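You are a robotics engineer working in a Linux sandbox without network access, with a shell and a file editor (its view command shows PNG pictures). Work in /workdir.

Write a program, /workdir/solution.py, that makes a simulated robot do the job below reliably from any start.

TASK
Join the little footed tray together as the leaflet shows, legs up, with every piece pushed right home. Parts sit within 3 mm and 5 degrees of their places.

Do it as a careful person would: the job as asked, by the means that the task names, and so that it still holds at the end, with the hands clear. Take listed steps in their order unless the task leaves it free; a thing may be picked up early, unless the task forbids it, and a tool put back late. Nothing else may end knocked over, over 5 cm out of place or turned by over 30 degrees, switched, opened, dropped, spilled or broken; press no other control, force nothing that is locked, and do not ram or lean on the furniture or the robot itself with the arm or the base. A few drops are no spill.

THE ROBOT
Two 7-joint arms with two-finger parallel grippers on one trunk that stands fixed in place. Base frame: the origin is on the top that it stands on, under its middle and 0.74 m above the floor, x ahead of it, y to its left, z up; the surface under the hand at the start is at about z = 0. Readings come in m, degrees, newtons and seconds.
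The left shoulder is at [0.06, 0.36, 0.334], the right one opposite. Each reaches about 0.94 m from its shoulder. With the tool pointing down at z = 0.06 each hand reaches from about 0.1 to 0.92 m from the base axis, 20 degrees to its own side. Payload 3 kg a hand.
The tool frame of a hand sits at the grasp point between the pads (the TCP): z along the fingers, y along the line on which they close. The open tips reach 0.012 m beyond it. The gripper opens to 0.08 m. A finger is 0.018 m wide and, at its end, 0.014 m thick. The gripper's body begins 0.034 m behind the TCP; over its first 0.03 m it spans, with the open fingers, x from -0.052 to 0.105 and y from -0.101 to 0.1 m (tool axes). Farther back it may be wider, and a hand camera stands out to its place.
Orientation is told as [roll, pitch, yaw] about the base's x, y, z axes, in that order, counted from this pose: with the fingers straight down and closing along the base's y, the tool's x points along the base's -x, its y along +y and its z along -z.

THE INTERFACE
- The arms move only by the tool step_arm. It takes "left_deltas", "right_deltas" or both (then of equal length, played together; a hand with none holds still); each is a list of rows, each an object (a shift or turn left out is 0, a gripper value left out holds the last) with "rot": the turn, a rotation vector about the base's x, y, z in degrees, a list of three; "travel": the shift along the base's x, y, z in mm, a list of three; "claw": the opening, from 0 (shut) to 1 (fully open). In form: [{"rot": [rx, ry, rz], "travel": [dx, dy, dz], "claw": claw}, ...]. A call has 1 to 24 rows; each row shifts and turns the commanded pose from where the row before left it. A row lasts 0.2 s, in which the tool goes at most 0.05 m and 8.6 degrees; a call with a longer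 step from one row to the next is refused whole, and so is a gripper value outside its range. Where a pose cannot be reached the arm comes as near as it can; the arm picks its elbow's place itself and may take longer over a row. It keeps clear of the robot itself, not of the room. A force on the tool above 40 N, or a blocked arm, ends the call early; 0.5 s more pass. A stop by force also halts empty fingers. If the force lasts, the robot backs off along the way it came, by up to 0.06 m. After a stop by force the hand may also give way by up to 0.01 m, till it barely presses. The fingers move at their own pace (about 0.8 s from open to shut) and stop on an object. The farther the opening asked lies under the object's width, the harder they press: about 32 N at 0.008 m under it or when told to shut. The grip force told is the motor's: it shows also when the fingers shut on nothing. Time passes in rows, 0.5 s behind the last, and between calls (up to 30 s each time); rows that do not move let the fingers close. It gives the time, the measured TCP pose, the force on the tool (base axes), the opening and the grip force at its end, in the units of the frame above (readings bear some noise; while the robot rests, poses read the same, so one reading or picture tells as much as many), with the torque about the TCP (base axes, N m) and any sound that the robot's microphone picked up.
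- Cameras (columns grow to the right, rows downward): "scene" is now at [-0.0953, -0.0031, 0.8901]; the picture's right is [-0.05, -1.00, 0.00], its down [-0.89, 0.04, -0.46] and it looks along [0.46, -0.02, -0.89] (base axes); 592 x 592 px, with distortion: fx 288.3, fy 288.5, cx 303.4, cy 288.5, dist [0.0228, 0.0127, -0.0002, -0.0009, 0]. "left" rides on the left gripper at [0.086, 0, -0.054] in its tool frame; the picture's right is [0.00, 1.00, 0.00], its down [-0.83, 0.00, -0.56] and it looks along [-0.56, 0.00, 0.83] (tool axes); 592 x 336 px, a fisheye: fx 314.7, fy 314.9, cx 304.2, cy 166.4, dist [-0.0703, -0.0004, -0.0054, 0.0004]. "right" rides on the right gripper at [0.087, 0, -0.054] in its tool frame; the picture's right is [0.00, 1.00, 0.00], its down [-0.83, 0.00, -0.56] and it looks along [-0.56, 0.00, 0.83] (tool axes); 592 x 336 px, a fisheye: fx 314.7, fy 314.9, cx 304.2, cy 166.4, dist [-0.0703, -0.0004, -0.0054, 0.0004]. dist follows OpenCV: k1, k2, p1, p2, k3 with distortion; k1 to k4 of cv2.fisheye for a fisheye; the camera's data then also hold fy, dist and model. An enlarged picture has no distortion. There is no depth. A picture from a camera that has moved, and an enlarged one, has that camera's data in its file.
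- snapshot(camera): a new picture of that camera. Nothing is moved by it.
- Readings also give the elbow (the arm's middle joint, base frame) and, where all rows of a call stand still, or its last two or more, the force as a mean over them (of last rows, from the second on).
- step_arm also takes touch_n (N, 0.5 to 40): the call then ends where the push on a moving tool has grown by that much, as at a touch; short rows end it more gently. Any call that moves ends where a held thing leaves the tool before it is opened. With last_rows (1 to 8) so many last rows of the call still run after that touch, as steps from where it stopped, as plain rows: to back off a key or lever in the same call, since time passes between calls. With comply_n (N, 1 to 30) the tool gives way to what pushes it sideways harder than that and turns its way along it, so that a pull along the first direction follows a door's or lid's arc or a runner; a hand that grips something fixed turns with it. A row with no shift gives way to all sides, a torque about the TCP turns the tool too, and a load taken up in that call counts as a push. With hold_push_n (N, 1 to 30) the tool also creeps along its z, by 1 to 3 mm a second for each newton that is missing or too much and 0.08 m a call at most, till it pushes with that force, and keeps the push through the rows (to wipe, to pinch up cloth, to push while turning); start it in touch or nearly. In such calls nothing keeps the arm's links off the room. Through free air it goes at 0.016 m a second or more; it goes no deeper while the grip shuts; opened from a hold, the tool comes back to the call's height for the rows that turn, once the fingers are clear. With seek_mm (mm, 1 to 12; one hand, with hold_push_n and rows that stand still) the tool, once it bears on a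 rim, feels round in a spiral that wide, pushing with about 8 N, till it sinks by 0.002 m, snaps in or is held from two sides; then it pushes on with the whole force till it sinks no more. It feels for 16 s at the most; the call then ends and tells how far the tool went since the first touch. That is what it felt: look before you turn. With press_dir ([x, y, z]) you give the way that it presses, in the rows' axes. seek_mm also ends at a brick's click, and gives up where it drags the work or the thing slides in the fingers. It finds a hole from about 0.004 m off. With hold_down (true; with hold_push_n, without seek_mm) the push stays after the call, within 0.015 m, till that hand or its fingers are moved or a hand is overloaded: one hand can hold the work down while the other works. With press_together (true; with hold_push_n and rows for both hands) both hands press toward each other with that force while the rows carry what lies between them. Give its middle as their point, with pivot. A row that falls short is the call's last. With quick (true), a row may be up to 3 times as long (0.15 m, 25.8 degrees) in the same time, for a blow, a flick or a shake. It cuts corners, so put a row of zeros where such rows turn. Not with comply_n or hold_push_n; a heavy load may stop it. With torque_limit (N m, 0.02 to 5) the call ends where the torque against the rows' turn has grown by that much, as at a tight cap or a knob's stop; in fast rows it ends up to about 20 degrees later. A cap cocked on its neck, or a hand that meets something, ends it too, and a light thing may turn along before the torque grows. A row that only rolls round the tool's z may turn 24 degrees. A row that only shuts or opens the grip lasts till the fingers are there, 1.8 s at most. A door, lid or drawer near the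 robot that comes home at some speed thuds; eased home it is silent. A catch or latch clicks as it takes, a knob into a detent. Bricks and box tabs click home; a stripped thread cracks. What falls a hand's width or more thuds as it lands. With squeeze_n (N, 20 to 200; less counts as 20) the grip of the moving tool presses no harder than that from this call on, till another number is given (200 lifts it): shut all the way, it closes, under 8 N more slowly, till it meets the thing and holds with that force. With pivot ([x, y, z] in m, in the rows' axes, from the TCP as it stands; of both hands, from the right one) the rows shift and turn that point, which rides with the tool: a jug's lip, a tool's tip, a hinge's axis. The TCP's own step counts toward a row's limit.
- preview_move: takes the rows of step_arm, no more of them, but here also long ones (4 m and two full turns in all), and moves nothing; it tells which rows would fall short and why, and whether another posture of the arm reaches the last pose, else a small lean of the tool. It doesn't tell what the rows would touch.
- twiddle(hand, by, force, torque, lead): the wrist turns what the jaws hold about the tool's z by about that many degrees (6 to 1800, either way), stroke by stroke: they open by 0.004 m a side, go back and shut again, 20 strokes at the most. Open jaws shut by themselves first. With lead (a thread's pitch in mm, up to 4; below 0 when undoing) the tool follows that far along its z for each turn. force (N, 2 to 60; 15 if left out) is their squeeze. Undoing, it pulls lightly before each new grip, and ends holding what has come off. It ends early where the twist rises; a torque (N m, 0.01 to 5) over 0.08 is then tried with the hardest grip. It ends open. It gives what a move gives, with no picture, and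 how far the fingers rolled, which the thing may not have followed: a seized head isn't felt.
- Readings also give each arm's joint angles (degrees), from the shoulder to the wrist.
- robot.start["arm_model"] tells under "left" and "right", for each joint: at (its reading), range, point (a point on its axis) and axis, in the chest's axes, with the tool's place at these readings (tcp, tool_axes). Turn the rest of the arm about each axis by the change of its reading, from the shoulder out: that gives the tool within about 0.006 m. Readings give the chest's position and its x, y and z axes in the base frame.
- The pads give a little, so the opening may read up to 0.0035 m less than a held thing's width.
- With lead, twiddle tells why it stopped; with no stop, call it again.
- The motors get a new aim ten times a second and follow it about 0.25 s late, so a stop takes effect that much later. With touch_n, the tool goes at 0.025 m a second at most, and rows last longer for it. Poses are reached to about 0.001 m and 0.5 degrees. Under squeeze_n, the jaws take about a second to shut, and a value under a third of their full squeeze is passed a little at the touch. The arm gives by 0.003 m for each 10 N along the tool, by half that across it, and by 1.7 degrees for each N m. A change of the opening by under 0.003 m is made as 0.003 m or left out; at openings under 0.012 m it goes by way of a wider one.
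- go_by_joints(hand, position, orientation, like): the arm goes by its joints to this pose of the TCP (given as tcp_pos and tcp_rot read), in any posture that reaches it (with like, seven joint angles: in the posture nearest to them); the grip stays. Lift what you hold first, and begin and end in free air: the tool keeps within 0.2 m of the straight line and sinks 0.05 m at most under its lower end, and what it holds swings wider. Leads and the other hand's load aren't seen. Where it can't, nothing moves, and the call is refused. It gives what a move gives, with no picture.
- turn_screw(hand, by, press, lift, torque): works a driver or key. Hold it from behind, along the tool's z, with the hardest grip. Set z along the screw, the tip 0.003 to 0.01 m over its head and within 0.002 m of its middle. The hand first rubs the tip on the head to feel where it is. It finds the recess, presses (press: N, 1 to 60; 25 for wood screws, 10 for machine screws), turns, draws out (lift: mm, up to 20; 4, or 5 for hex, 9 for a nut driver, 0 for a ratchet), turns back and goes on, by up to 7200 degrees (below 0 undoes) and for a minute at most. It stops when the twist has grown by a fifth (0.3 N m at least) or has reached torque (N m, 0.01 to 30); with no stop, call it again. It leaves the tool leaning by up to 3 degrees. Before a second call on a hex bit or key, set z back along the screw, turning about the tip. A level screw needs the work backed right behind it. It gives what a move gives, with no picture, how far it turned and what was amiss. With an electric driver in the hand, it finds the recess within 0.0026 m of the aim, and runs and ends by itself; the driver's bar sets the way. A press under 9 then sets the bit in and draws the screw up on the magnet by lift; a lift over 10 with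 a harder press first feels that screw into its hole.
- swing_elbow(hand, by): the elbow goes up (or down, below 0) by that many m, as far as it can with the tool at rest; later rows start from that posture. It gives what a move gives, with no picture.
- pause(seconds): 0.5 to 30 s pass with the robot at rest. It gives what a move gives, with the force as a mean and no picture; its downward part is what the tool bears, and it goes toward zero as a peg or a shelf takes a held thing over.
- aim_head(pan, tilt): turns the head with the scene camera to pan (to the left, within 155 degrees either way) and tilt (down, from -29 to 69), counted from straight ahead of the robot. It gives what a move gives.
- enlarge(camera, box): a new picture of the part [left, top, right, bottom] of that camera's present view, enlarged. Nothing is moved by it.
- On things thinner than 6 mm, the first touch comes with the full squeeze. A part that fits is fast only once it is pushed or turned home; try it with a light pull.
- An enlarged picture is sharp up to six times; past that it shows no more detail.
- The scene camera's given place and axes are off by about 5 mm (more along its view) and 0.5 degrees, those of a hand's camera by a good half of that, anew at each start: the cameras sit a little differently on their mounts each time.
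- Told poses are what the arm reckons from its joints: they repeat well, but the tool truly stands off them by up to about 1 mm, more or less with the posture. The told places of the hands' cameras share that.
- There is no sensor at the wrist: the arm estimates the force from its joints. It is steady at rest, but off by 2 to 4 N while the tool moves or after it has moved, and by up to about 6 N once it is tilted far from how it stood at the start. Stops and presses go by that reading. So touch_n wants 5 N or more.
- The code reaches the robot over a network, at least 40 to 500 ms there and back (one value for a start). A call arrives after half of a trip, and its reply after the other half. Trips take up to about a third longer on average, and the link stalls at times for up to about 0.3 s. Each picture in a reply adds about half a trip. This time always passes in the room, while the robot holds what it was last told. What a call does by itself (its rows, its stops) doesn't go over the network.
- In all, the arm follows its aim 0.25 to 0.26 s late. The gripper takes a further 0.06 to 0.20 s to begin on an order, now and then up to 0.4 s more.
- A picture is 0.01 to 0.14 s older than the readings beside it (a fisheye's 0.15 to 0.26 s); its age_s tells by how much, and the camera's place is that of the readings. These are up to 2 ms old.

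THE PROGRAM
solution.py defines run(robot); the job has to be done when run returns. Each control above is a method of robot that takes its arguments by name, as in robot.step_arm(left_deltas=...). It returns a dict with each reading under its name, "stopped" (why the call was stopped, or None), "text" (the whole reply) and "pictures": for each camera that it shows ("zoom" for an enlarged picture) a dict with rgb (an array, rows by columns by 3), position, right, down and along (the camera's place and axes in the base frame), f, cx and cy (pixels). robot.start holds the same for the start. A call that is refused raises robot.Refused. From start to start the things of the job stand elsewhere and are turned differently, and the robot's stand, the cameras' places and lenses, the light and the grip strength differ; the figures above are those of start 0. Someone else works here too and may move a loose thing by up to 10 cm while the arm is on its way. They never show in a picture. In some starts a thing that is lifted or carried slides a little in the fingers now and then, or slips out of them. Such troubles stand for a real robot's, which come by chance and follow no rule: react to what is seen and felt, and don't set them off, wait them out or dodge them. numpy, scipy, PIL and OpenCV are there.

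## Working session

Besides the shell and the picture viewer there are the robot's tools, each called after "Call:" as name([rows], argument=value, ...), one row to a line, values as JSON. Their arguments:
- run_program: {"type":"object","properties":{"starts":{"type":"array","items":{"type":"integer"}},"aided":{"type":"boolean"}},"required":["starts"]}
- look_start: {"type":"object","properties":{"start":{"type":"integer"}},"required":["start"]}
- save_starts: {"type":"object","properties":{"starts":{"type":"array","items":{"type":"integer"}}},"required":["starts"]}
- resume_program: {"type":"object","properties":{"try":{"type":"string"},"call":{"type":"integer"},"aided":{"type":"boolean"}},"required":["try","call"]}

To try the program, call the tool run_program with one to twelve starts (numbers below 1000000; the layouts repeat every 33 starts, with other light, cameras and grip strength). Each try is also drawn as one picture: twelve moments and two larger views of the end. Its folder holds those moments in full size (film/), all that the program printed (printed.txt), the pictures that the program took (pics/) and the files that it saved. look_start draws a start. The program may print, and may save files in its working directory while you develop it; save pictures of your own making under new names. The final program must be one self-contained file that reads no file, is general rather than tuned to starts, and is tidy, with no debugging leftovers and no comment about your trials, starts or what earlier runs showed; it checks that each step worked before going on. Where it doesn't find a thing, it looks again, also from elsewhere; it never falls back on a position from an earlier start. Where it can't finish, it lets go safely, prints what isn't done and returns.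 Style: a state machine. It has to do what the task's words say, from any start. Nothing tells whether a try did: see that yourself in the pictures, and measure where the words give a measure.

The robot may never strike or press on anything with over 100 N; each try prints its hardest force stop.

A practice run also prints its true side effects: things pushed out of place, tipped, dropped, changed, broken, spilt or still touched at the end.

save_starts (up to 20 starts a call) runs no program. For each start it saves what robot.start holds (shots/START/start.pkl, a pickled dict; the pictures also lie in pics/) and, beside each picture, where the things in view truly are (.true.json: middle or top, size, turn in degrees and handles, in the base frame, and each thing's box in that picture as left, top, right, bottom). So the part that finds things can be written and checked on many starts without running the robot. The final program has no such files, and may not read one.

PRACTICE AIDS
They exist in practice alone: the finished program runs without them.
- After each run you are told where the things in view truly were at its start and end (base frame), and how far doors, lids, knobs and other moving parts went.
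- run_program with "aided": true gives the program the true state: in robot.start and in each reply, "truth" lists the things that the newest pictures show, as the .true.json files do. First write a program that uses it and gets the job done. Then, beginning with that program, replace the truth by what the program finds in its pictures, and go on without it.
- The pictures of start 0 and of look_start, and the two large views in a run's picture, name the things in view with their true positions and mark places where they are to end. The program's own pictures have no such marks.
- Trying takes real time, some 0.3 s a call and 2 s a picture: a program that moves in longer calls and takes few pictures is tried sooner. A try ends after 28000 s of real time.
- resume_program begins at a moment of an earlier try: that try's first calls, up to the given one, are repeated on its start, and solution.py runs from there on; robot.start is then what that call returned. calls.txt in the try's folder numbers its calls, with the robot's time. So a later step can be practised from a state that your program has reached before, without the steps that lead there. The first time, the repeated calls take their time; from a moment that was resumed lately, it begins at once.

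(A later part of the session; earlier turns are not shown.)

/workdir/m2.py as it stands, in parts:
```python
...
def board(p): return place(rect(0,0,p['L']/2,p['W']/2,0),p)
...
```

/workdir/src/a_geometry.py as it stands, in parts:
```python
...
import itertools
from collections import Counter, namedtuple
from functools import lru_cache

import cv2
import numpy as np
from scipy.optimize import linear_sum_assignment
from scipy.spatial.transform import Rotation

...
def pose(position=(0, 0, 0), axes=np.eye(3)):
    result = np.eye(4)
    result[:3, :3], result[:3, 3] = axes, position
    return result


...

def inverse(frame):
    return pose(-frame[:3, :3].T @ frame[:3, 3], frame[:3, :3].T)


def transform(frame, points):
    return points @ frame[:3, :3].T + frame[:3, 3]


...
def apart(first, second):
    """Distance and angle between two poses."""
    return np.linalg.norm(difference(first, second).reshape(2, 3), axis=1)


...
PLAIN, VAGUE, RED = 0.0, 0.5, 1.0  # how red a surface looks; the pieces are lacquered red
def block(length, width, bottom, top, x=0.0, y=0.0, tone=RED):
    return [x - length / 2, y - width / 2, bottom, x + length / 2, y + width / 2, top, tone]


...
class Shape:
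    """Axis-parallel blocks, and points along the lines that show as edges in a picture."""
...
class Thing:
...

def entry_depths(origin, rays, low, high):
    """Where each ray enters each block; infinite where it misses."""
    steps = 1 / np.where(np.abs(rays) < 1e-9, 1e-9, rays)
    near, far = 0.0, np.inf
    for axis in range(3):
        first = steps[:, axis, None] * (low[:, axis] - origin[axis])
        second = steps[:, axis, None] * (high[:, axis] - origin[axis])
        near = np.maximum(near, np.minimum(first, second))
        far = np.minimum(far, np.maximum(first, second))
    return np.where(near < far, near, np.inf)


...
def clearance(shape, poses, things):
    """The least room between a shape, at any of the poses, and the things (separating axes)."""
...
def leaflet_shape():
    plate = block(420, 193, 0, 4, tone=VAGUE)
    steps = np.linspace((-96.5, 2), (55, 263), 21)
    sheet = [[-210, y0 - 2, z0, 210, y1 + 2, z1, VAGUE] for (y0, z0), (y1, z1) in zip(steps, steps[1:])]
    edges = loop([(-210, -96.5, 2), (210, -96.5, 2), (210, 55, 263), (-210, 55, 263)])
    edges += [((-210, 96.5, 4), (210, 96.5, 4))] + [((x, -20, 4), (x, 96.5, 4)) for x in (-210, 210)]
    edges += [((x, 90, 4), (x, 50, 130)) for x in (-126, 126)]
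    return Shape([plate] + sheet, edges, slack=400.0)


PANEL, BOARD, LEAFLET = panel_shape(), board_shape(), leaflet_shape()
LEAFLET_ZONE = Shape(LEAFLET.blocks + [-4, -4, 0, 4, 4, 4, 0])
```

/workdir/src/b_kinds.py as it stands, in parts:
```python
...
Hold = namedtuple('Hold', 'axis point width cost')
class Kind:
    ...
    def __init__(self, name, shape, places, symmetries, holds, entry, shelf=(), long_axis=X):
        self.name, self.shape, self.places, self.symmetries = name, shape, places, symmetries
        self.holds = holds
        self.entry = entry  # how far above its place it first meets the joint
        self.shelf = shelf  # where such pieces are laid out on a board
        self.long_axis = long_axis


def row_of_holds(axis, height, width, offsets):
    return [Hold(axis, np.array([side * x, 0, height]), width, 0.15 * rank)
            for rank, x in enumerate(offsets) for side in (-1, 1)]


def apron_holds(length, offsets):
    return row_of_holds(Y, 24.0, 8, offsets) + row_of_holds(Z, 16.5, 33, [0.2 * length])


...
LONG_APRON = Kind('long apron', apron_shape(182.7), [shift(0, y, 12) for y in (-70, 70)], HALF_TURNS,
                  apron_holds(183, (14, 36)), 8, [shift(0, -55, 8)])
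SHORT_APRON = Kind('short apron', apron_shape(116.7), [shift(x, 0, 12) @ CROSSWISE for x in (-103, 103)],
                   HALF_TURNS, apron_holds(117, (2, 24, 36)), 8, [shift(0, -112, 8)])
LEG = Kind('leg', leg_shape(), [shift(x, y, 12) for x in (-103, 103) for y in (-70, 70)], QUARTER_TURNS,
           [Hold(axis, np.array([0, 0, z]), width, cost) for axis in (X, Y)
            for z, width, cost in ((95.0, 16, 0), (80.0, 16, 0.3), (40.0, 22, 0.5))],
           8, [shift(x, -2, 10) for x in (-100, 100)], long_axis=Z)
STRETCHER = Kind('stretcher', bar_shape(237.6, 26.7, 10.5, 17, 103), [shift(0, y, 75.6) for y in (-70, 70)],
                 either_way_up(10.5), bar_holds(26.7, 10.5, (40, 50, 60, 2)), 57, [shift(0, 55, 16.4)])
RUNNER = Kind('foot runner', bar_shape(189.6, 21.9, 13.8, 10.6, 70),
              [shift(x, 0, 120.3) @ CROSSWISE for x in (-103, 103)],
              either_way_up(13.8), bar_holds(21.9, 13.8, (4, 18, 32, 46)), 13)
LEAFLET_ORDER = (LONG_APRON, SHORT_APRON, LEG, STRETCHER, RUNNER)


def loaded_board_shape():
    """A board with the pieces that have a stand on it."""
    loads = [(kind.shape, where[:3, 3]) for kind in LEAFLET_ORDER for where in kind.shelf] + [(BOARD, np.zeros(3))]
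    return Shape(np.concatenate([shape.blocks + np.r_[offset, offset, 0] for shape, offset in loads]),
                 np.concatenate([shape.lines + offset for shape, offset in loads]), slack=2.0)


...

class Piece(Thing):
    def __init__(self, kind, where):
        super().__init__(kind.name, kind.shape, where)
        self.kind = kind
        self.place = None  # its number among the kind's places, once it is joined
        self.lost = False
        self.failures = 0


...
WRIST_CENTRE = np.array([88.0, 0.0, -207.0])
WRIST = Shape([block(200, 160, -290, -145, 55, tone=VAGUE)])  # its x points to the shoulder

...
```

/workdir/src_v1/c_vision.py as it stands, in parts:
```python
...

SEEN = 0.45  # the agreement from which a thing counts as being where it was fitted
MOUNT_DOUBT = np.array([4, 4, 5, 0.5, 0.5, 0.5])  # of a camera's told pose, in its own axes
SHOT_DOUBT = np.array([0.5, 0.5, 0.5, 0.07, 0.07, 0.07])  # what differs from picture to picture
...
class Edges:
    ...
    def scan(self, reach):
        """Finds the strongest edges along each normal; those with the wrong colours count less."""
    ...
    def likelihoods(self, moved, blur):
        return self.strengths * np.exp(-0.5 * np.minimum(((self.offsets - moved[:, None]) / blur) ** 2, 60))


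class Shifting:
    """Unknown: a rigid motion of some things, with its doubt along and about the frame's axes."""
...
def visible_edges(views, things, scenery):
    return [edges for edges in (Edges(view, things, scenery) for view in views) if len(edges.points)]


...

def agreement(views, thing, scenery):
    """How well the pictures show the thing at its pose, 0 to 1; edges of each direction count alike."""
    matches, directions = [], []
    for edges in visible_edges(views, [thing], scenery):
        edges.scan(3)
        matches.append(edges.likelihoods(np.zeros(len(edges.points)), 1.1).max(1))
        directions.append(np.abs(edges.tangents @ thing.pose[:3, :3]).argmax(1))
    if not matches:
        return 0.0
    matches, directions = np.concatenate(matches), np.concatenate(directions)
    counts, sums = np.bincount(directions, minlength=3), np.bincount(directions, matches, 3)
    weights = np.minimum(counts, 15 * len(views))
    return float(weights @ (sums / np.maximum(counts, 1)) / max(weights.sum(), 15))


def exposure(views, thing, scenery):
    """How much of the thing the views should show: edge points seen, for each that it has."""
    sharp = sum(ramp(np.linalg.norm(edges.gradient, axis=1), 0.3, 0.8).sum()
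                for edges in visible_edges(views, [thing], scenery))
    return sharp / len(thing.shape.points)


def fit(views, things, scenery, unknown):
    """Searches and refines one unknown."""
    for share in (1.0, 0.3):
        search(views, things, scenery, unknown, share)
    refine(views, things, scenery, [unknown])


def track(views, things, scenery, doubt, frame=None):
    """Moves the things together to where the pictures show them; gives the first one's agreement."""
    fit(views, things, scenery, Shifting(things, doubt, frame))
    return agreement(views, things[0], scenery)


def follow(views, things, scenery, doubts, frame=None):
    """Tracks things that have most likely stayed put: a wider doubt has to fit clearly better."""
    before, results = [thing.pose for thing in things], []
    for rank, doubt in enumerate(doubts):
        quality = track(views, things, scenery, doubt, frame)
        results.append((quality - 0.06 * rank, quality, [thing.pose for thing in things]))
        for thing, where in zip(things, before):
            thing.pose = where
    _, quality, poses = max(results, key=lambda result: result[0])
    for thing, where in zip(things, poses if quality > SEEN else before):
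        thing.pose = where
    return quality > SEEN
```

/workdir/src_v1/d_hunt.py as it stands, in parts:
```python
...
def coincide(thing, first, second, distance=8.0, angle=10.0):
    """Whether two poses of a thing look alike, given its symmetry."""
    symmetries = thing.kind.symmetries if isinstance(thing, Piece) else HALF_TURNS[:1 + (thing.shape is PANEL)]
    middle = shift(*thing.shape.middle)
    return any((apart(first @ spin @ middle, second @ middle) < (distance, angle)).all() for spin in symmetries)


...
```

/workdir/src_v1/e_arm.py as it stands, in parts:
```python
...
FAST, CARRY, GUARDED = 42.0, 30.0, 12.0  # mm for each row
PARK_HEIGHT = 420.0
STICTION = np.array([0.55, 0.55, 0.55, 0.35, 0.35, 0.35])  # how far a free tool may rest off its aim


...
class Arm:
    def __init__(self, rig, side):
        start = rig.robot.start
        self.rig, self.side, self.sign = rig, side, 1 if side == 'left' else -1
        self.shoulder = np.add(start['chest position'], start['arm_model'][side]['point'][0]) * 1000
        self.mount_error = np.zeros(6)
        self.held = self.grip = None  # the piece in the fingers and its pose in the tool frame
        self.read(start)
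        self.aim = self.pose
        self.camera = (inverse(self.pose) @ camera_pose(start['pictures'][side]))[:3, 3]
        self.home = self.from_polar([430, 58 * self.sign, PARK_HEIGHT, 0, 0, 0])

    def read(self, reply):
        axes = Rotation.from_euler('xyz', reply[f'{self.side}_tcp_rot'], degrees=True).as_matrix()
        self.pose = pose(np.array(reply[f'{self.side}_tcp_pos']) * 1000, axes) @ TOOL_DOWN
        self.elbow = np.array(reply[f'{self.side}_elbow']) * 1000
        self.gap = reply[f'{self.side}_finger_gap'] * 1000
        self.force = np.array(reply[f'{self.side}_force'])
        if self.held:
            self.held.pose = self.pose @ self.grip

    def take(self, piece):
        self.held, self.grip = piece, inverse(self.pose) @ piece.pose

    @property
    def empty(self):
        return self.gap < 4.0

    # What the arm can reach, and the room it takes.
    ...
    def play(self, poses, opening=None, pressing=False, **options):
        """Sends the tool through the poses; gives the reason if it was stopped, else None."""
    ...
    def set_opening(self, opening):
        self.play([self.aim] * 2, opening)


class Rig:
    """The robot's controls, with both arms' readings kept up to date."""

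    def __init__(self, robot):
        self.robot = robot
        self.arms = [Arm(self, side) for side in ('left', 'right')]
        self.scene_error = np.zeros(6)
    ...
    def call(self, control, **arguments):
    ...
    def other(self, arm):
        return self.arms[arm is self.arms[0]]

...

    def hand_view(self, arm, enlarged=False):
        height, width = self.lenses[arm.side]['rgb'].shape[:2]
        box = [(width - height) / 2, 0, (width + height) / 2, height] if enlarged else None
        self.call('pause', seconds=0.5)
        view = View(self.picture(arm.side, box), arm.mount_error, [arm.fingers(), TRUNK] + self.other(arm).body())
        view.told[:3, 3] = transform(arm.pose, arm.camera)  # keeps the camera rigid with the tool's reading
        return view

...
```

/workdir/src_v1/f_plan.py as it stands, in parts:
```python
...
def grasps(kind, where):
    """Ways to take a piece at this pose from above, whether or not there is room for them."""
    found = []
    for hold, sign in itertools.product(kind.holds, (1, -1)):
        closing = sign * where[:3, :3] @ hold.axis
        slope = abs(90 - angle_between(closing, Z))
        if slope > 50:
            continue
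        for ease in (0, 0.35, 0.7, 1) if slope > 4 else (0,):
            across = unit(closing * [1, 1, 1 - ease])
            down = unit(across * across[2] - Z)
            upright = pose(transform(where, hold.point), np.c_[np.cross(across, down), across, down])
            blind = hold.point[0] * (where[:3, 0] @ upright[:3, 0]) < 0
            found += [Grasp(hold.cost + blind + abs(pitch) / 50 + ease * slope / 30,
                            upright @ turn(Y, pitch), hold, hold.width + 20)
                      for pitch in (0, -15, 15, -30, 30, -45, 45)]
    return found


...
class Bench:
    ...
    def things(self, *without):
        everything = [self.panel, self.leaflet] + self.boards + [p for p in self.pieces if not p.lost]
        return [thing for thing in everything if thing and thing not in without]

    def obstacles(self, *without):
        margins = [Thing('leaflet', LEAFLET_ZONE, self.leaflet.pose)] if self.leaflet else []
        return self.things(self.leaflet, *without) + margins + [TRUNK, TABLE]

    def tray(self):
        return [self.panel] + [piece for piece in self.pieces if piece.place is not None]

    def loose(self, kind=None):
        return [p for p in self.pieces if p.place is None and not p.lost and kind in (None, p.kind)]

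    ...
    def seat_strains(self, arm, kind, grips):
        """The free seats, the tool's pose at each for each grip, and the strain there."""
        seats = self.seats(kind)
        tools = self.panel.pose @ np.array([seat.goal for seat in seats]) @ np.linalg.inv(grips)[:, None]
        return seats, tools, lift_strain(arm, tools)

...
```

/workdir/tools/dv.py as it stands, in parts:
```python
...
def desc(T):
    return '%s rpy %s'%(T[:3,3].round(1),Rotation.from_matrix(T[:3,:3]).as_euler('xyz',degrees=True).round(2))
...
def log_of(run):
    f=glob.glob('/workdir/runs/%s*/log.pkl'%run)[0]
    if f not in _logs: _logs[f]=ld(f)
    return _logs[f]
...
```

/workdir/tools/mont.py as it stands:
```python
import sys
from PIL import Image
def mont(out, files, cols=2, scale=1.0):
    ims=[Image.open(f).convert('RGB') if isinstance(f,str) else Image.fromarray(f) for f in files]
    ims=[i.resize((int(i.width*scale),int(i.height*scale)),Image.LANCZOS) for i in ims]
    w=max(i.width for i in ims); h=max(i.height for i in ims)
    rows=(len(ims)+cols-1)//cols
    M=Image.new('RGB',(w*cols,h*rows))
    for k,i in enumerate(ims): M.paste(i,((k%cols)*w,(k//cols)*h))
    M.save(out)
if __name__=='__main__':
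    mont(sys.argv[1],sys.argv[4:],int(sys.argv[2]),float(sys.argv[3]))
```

View /workdir/runs/016_start2/film.png

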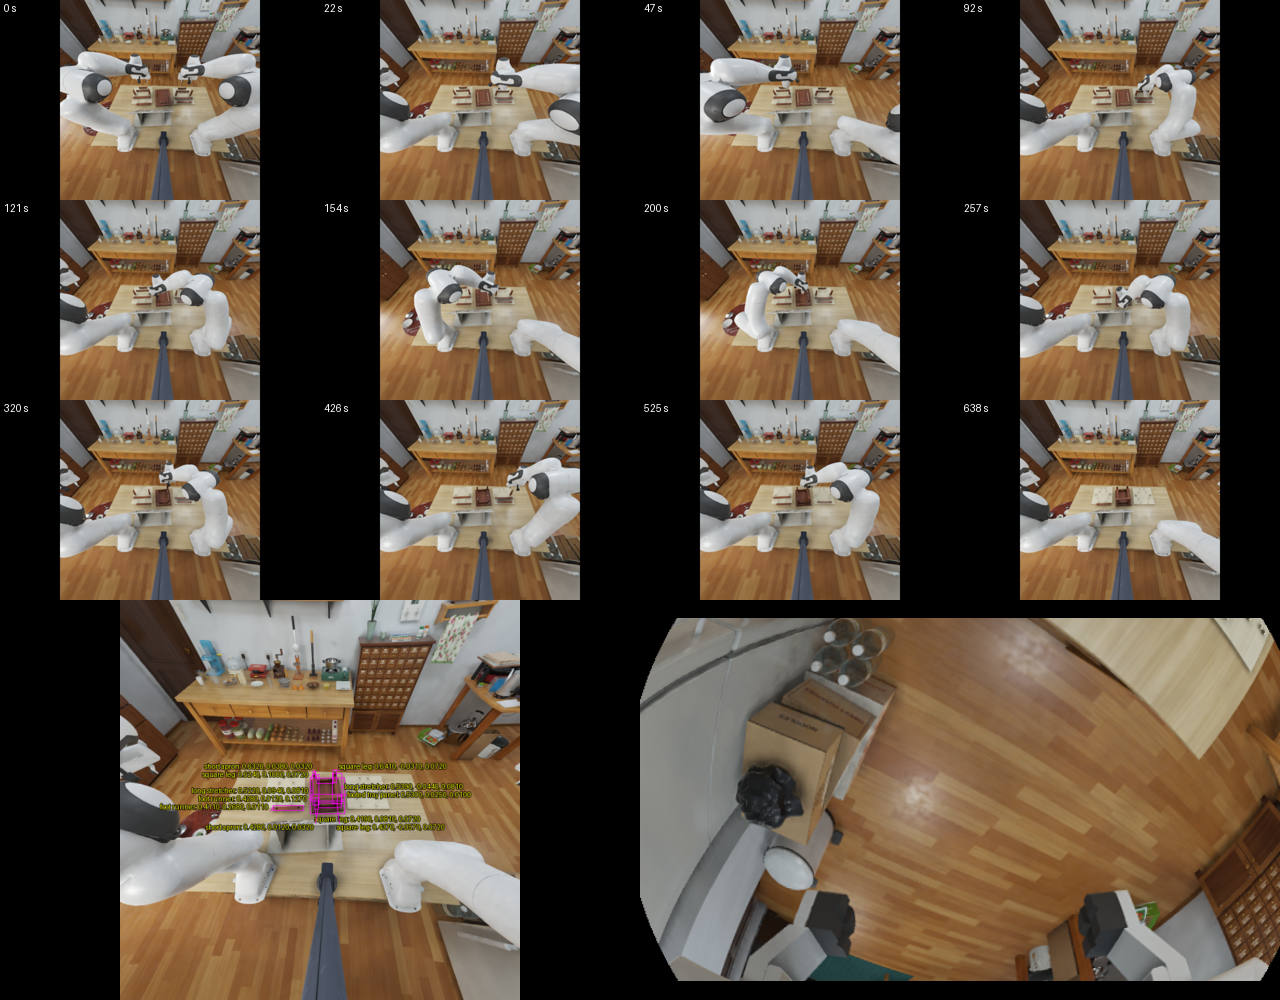

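```bash
cd /workdir && grep -n -B6 -A3 "Setback" runs/016_start3/log.txt | grep -v "track\|pic " | cut -c1-190 | head -50; grep -n "hunt" runs/016_start3/log.txt; python - <<'E'
exec(open('/workdir/tools/dv.py').read())
for run,n in (('015',0),('016_start1',1),('016_start2',2),('016_start3',3),('016_start4',4)):
    w=log_of(run)['world']; tr=json.load(open('shots/%d/pics/000_scene.true.json'%n))['things']
    print([desc(x[1]) for x in w if x[0]=='leaflet'],[(t['centre'],t['yaw']) for t in tr if 'leaflet' in t['name']])
for n in range(33):
    tr=json.load(open('shots/%d/pics/000_scene.true.json'%n))['things']
    print(n,[(t['tilt'],t['foot_top_z']) for t in tr if 'runner' in t['name']],end='; ')
E
```

```text
44-    l [557.9 312.7 155.3] [  0.    0.1 -88.2] F[-0.7  2.1 -0.9] gap 27.9 
45-    l [557.3 312.6  33.5] [  0.    0.1 -88.2] F[-0.4 -0.4  0.9] gap 27.9 
46-    l [557.3 312.6  33.2] [  0.    0.2 -88.2] F[-0.1  0.4  0.9] gap 8.0 
47-    l [556.9 312.7  53.2] [  0.    0.1 -88.2] F[-0.7  1.3 -1.8] gap 8.0 
48-[carry] t=99 cpu=16 
49-    l [533.3 135.7 180.6] [  0.2   0.3 -88.2] F[ 0.4  2.6 -0.2] gap 0.0 heard: thud | stopped in row 12 (left hand): the held thing left the tool; the commanded pose is now the measured o
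50:Setback: the left arm was stopped: stopped in row 12 (left hand): the held thing left the tool; the commanded pose is now the measured one.
51-[recover] t=102 cpu=16 
52-    l [533.  135.4 230.4] [  0.2   0.1 -88.2] F[ 0.5  0.2 -3.1] gap 0.0 
53-[search] t=105 cpu=16 
--
123-    r [468.5 -24.9  45.2] [-0.1 -6.7 92. ] F[0.  2.4 0.3] gap 8.0 
124-    r [469.6 -25.1  46.3] [-0.2 -6.7 92. ] F[-0.7  2.9 -0.2] gap 8.0 
125-    r [469.5 -25.1  46.3] [-0.1 -6.7 92. ] F[-0.7  2.9 -0.2] gap 8.0 
126-    r [469.3 -25.6  43. ] [-0.1 -6.6 91.9] F[-1.5  0.2  1.3] gap 8.0 stopped in row 5 (right hand): the force on the tool changed by as much as was asked; the commanded pose now lies on 
127-   height left 8.2
128-    r [469.2 -25.5  51.8] [-0.2 -6.7 92. ] F[-0.4  2.  -0.4] gap 8.0 
129:Setback: the long apron did not go in.
130-[recover] t=212 cpu=22 
131-[carry] t=212 cpu=22 
132-[line_up] t=215 cpu=22 
--
341-    r [ 523.9 -438.3  173.7] [-0.1  0.  -2.7] F[-1.1  0.6  0.1] gap 36.5 
342-    r [ 523.7 -438.2  103.6] [-0.1  0.  -2.7] F[-0.6  1.1  0.8] gap 36.5 
343-    r [ 523.4 -438.2  103. ] [-0.1  0.  -2.7] F[0.1 1.9 1.9] gap 16.0 
344-    r [ 523.7 -437.9  123.2] [-0.1  0.1 -2.7] F[ 1.5  1.7 -0.8] gap 16.0 
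345-[carry] t=514 cpu=29 
346-    r [ 529.1 -406.6  180. ] [-0.3 -0.2 -2.2] F[ 0.5 -0.5  0.8] gap 0.0 stopped in row 4 (right hand): the held thing left the tool; the commanded pose is now the measured one
347:Setback: the right arm was stopped: stopped in row 4 (right hand): the held thing left the tool; the commanded pose is now the measured one.
348-[recover] t=516 cpu=29 
349-    r [ 529.1 -406.1  230. ] [-0.2 -0.2 -2.2] F[0.2 2.2 0.1] gap 0.0 
350-[search] t=519 cpu=29 
--
381-    r [ 469.5 -118.3  155.4] [ -4.   76.8 -91.8] F[-2.4  1.1  0.1] gap 16.0 
382-    r [ 469.  -118.4  121. ] [ -4.   76.8 -91.9] F[-1.2  2.1 -0.3] gap 16.0 
383-    r [ 471.9 -115.4  121.1] [ -4.   76.8 -91.9] F[-0.9  0.9  0.1] gap 16.0 
384-    r [ 471.8 -115.2  115.8] [ -4.2  76.8 -92. ] F[-0.1  2.7  2.3] gap 16.0 stopped in row 5 (right hand): the force on the tool changed by as much as was asked; the commanded pose now l
385-   height left 5.7
386-    r [ 472.1 -115.4  126.2] [ -4.1  76.8 -91.9] F[-0.7  1.9 -0.6] gap 16.0 
387:Setback: the leg did not go in.
388-[recover] t=579 cpu=33 
389-[carry] t=579 cpu=33 
390-[line_up] t=581 cpu=33 
--
399-    r [ 468.6 -117.9  120.7] [ -4.1  76.8 -91.9] F[-0.5  0.1 -0.7] gap 16.0 
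400-    r [ 471.4 -115.9  120.5] [ -4.   76.8 -91.9] F[-2.  -0.2 -0.1] gap 16.0 
401-    r [ 471.3 -115.9  120.5] [ -4.   76.8 -91.9] F[-2.  -0.1 -0.1] gap 16.0 
402-    r [ 471.7 -115.9  115.5] [ -4.1  76.8 -92. ] F[-1.4  1.2  0.3] gap 16.0 stopped in row 5 (right hand): the force on the tool changed by as much as was asked; the commanded pose now l
403-   height left 5.8
404-    r [ 470.5 -115.7  126.6] [ -4.1  76.8 -91.9] F[-1.   1.  -1.1] gap 16.0 
3:   hunt panel q 0.84 [549.5   3.4  10.6] [-0.2 -0.  91.9] 1.2s
5:   hunt board q 0.84 [510.5 310.   68.2] [-0.7 -0.5 91.8] 1.7s
6:   hunt board q 0.82 [ 535.5 -326.6   64.9] [-0.5 -0.4 87.8] 3.4s
7:   hunt leaflet q 0.60 [197.8 -29.2 131.3] [-0.1 -0.1 89.3] 2.3s
26:   hunt foot runner q 0.80 [387.7 295.3  23.2] [-0.5 -0.  91.5] 4.7s
37:   hunt foot runner q 0.79 [ 404.3 -442.5   17.6] [ -0.5  -5.5 101.4] 5.7s
67:   hunt long apron q 0.72 [541.4 163.1  36.1] [ 0.4  6.1 94.5] 2.9s
361:   hunt leg q 0.69 [ 461.  -423.2   38. ] [  0.8  -0.1 177.3] 2.6s
['[193.   45.5  -0.1] rpy [-0.26 -0.23 94.63]'] [([0.192, 0.046, 0.133], 95.0)]
['[260.2 -25.2   0.4] rpy [-0.17 -0.29 87.06]'] []
['[239.8 131.1  -0.1] rpy [ 0.09 -0.2  94.64]'] [([0.24, 0.131, 0.133], 95.0)]
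['[191.4 -38.6  -0.5] rpy [ 0.05 -0.18 89.41]'] [([0.192, -0.039, 0.133], 89.0)]
['[222.8  77.9  -0.8] rpy [ 0.02 -0.21 97.3 ]'] [([0.223, 0.078, 0.133], 98.0)]
0 [(0, [0.0, 0.014]), (19, [0.0, 0.027])]; 1 [(14, [0.0, 0.025]), (6, [0.0, 0.033])]; 2 [(0, [0.016, 0.03]), (25, [0.0, 0.022])]; 3 [(6, [0.001, 0.034]), (0, [0.016, 0.03])]; 4 [(5, [0.0, 0.031]), (28, [0.008, 0.031])]; 5 [(0, [0.016, 0.03]), (0, [0.016, 0.03])]; 6 [(0, [0.008, 0.022]), (15, [0.0, 0.024])]; 7 [(0, [0.016, 0.03]), (0, [0.016, 0.03])]; 8 [(12, [0.0, 0.027]), (0, [0.016, 0.03])]; 9 [(0, [0.016, 0.03]), (0, [0.0, 0.014])]; 10 [(9, [0.0, 0.026]), (5, [0.008, 0.038])]; 11 [(0, [0.016, 0.03]), (30, [0.008, 0.031])]; 12 [(25, [0.0, 0.022]), (0, [0.016, 0.03])]; 13 [(11, [0.0, 0.026]), (0, [0.016, 0.03])]; 14 [(0, [0.016, 0.03]), (0, [0.016, 0.03])]; 15 [(0, [0.016, 0.03]), (90, [0.008, 0.03])]; 16 [(0, [0.016, 0.03]), (0, [0.008, 0.022])]; 17 [(7, [0.0, 0.026]), (34, [0.0, 0.036])]; 18 [(0, [0.016, 0.03]), (0, [0.008, 0.022])]; 19 [(0, [0.016, 0.03]), (16, [0.0, 0.026])]; 20 [(6, [0.005, 0.038]), (29, [0.008, 0.031])]; 21 [(0, [0.016, 0.03]), (7, [0.0, 0.033])]; 22 [(29, [0.0, 0.023]), (0, [0.016, 0.03])]; 23 [(0, [0.016, 0.03]), (8, [0.0, 0.026])]; 24 [(6, [0.0, 0.033]), (0, [0.016, 0.03])]; 25 [(6, [0.004, 0.037]), (0, [0.016, 0.03])]; 26 [(6, [0.001, 0.032]), (0, [0.016, 0.03])]; 27 [(0, [0.016, 0.03]), (0, [0.016, 0.03])]; 28 [(0, [0.008, 0.022]), (0, [0.008, 0.022])]; 29 [(0, [0.016, 0.03]), (3, [0.008, 0.033])]; 30 [(0, [0.016, 0.03]), (16, [0.0, 0.025])]; 31 [(0, [0.0, 0.014]), (5, [0.0, 0.032])]; 32 [(0, [0.016, 0.03]), (10, [0.0, 0.034])]; 
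```

```bash
cd /workdir && cp -r src src_v2 && grep -n "^\[inspect" -A45 runs/015_start0/log.txt | grep -v "sd 3.0\|sd 5" | cut -c1-110 | head -40; python - <<'E'
import re
p='/workdir/src/a_geometry.py'; s=open(p).read()
s=s.replace('''from collections import Counter, namedtuple
''','''from collections import Counter, namedtuple
from contextlib import suppress
''')
s=s.replace('''    steps = np.linspace((-96.5, 2), (55, 263), 21)
    sheet = [[-210, y0 - 2, z0, 210, y1 + 2, z1, VAGUE] for (y0, z0), (y1, z1) in zip(steps, steps[1:])]
''','''    steps = np.linspace((-96.5, 2), (55, 263), 33)
    sheet = [[-210, y0 + 1, z0, 210, y1 + 3, z1, VAGUE] for (y0, z0), (y1, z1) in zip(steps, steps[1:])]
''')
s=s.replace('''LEAFLET_ZONE = Shape(LEAFLET.blocks + [-4, -4, 0, 4, 4, 4, 0])
''','''TRAY_SPACE = Shape([block(262, 196, 20, 140)])
''')
s=s.replace('''def entry_depths(''','''def move_together(things, where):
    """Puts the first thing at a pose; the others keep their places on it."""
    change = where @ inverse(things[0].pose)
    for thing in things:
        thing.pose = change @ thing.pose


def merged(things):
    """One shape, in the first thing's frame, for things that stand square to each other."""
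    blocks, lines = [], []
    for thing in things:
        shape, where = thing.shape, inverse(things[0].pose) @ thing.pose
        ends = transform(where, shape.low), transform(where, shape.high)
        blocks.append(np.c_[np.minimum(*ends), np.maximum(*ends), shape.tones])
        lines.append(transform(where, shape.lines))
    return Shape(np.concatenate(blocks), np.concatenate(lines), slack=2.0)


def entry_depths(''')
open(p,'w').write(s)

p='/workdir/src/b_kinds.py'; s=open(p).read()
a=s.index('def loaded_board_shape'); b=s.index('class Piece')
s=s[:a]+'''LOADED_BOARD = merged([Thing('board', BOARD, np.eye(4))]
                      + [Thing(kind.name, kind.shape, where) for kind in LEAFLET_ORDER for where in kind.shelf])


'''+s[b:]
s=s.replace('''LEAFLET_ORDER = (LONG_APRON, SHORT_APRON, LEG, STRETCHER, RUNNER)


LOADED''','''LEAFLET_ORDER = (LONG_APRON, SHORT_APRON, LEG, STRETCHER, RUNNER)
LOADED''')
s=s.replace('''    return [Hold(axis, np.array([side * x, 0, height]), width, 0.15 * rank)
''','''    return [Hold(axis, np.array([side * x, 0, height]), width, 0.15 * rank + (x > 60))
''')
s=s.replace("apron_holds(183, (14, 36))","apron_holds(183, (14, 36, 72))")
s=s.replace("(40, 50, 60, 2))","(40, 50, 60, 2, 85))")
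s=s.replace("(4, 18, 32, 46))","(4, 18, 32, 46, 82))")
s=s.replace('''WRIST = Shape([block(200, 160, -290, -145, 55, tone=VAGUE)])  # its x points to the shoulder''',
'''WRIST = Shape([block(200, 160, -290, -145, 55, tone=VAGUE), block(55, 130, -330, -190, 177, tone=VAGUE),
               block(55, 130, -380, -240, 232, tone=VAGUE)])  # its x points to the shoulder''')
s=s.replace('''        self.entry = entry  # how far above its place it first meets the joint
''','''        self.entry = entry  # how far above its place it first meets the joint
        self.bite = 0.62 * entry  # from this height down, the joint guides it
''')
open(p,'w').write(s)

p='/workdir/src/c_vision.py'; s=open(p).read()
s=s.replace('''SEEN = 0.45  # the agreement from which a thing counts as being where it was fitted
''','''# Agreements of a fitted thing with the pictures: enough to keep believing in a pose, enough to
# take up a new one, and enough to look no further.
FAINT, SEEN, CLEAR = 0.33, 0.45, 0.58
''')
a=s.index('def agreement'); b=s.index('def exposure')
s=s[:a]+'''def agreement(views, things, scenery):
    """How well the pictures show the things at their poses, 0 to 1; edges of each direction count alike."""
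    matches, directions = [], []
    for edges in visible_edges(views, things, scenery):
        edges.scan(3)
        matches.append(edges.likelihoods(np.zeros(len(edges.points)), 1.1).max(1))
        directions.append(np.abs(edges.tangents @ things[0].pose[:3, :3]).argmax(1))
    if not matches:
        return 0.0
    matches, directions = np.concatenate(matches), np.concatenate(directions)
    counts, sums = np.bincount(directions, minlength=3), np.bincount(directions, matches, 3)
    weights = np.minimum(counts, 15 * len(views))
    return float(weights @ (sums / np.maximum(counts, 1)) / max(weights.sum(), 15))


'''+s[b:]
a=s.index('def track')
s=s[:a]+'''def track(views, things, scenery, doubt, frame=None):
    """Moves the things together to where the pictures show them; gives their agreement."""
    fit(views, things, scenery, Shifting(things, doubt, frame))
    return agreement(views, things, scenery)


def follow(views, things, scenery, doubts, frame=None):
    """Tracks things that have most likely stayed put: a wider doubt has to fit clearly better."""
    before, results = things[0].pose, []
    for rank, doubt in enumerate(doubts):
        quality = track(views, things, scenery, doubt, frame)
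        results.append((quality - 0.06 * rank, quality, things[0].pose))
        move_together(things, before)
    _, quality, where = max(results, key=lambda result: result[0])
    if quality > FAINT:
        move_together(things, where)
    return quality
'''
open(p,'w').write(s)
E
grep -n "move_together" -A5 src/a_geometry.py | head
```

```text
467:[inspect] t=672 cpu=30 
468-   pic 68 right
469-   pic 69 right
470-   pic 70 right
471-   track panel q 0.72 [-0.2 -0.9  0.4 -0.1  0.  -0.1] sd 0.8
473-   track long apron q 0.68 [-0.3 -0.1  0.3 -0.  -0.1  0.1] sd 0.8
475-   misfit long apron xy 0.3 z 0.1..0.4
476-   track short apron q 0.79 [-0.2  0.5 -0.3  0.3 -0.1 -0.3] sd 0.8
478-   misfit short apron xy 0.9 z -0.4..-0.1
479-   track stretcher q 0.79 [ 0.2 -0.3 -0.9 -0.1 -0.2  0. ] sd 0.8
481-   misfit stretcher xy 0.4 z -1.3..-0.6
482-   track foot runner q 0.85 [ 0.1  0.2  0.1  0.1 -0.   0.1] sd 0.8
484-   misfit foot runner xy 0.4 z 0.1..0.1
485-   track long apron q 0.59 [ 0.1  0.5 -0.4  0.5 -0.   0. ] sd 0.8
487-   misfit long apron xy 0.7 z -0.5..-0.4
488-   track short apron q 0.75 [ 0.3  0.4 -0.1  0.1  0.1  0.1] sd 0.8
490-   misfit short apron xy 0.7 z -0.2..0.0
491-   track stretcher q 0.80 [ 0.4 -0.2 -1.1  0.  -0.1  0. ] sd 0.8
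493-   misfit stretcher xy 0.5 z -1.4..-0.8
494-   track foot runner q 0.82 [ 0.4  0.   0.4 -0.   0.  -0.3] sd 0.8
496-   misfit foot runner xy 0.7 z 0.3..0.5
497-[finish] t=690 cpu=33 
498-The tray is joined.
150:def move_together(things, where):
151-    """Puts the first thing at a pose; the others keep their places on it."""
152-    change = where @ inverse(things[0].pose)
153-    for thing in things:
154-        thing.pose = change @ thing.pose
155-
```

```bash
cd /workdir && python - <<'E'
p='/workdir/src/a_geometry.py'; s=open(p).read()
s=s.replace('''def inverse(frame):
    return pose(-frame[:3, :3].T @ frame[:3, 3], frame[:3, :3].T)


''','')
s=s.replace('''import numpy as np
''','''import numpy as np
from numpy.linalg import inv as inverse
''')
open(p,'w').write(s)

p='/workdir/src/e_arm.py'; s=open(p).read()
s=s.replace('''PARK_HEIGHT = 420.0
''','''PARK_HEIGHT = 420.0
PARK_JOINTS = [-58, -17, 0, 128, 0, 70, 0]  # the posture there with the elbow upright
''')
s=s.replace('''        self.held = self.grip = None  # the piece in the fingers and its pose in the tool frame
''','''        self.held = self.hold = self.grip = None  # the piece in the fingers, how, and its pose in the tool frame
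''')
s=s.replace('''        self.force = np.array(reply[f'{self.side}_force'])
''','''        self.swivel = abs(reply[f'{self.side}_joint angles'][2])  # of the elbow, out of its upright plane
''')
s=s.replace('''    def take(self, piece):
        self.held, self.grip = piece, inverse(self.pose) @ piece.pose

    @property
    def empty(self):
        return self.gap < 4.0
''','''    def note_grip(self):
        self.grip = inverse(self.pose) @ self.held.pose

    @property
    def empty(self):
        return self.gap < 4.0

    @property
    def askew(self):
        """Whether the held piece is wedged between the fingers by its edges."""
        return self.gap > self.hold.width + 1.0

    @property
    def parked(self):
        return (apart(self.pose, self.home) < 5).all()
''')
s=s.replace('''        self.play([self.aim] * 2, opening)
''','''        self.play([self.aim] * 2, opening)

    def straighten(self):
        """Puts the elbow of the parked arm upright; over many moves it wanders to one side."""
        angles = Rotation.from_matrix((self.home @ TOOL_DOWN)[:3, :3]).as_euler('xyz', degrees=True)
        self.rig.call('go_by_joints', hand=self.side, position=(self.home[:3, 3] / 1000).tolist(),
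                      orientation=angles.tolist(), like=PARK_JOINTS)
        self.aim = self.pose
''')
s=s.replace('''    def hand_view(self, arm, enlarged=False):
        height, width = self.lenses[arm.side]['rgb'].shape[:2]
        box = [(width - height) / 2, 0, (width + height) / 2, height] if enlarged else None
        self.call('pause', seconds=0.5)
''','''    def hand_view(self, arm):
        """The enlarged middle of a hand camera's picture, once the arm is at rest."""
        height, width = self.lenses[arm.side]['rgb'].shape[:2]
        box = [(width - height) / 2, 0, (width + height) / 2, height]
        self.call('pause', seconds=0.5)
''')
open(p,'w').write(s)

p='/workdir/src/f_plan.py'; s=open(p).read()
s=s.replace('''        margins = [Thing('leaflet', LEAFLET_ZONE, self.leaflet.pose)] if self.leaflet else []
        return self.things(self.leaflet, *without) + margins + [TRUNK, TABLE]
''','''        return self.things(*without) + [TRUNK, TABLE]
''')
s=s.replace('''    def loose(self, kind=None):''','''    def stocked(self, board):
        """The board with the pieces that are still on their stands."""
        return [board] + [piece for piece in self.loose()
                          if any(coincide(piece, piece.pose, board.pose @ where, 4, 8) for where in piece.kind.shelf)]

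    def lost(self):
        return [piece for piece in self.pieces if piece.lost]

    def strays(self):
        """The loose pieces that lie on the tray."""
        space = Thing('tray', TRAY_SPACE, self.panel.pose)
        return [piece for piece in self.loose() if clearance(piece.shape, piece.pose, [space]) < 0]

    def loose(self, kind=None):''')
s=s.replace('np.linalg.inv(','inverse(')
s=s.replace("abs(pitch) / 50 + ease","abs(pitch) / 90 + ease")
open(p,'w').write(s)
E
grep -n "agreement(" src/*.py tools/*.py
```

```text
src/c_vision.py:230:def agreement(views, things, scenery):
src/c_vision.py:262:    return agreement(views, things, scenery)
```

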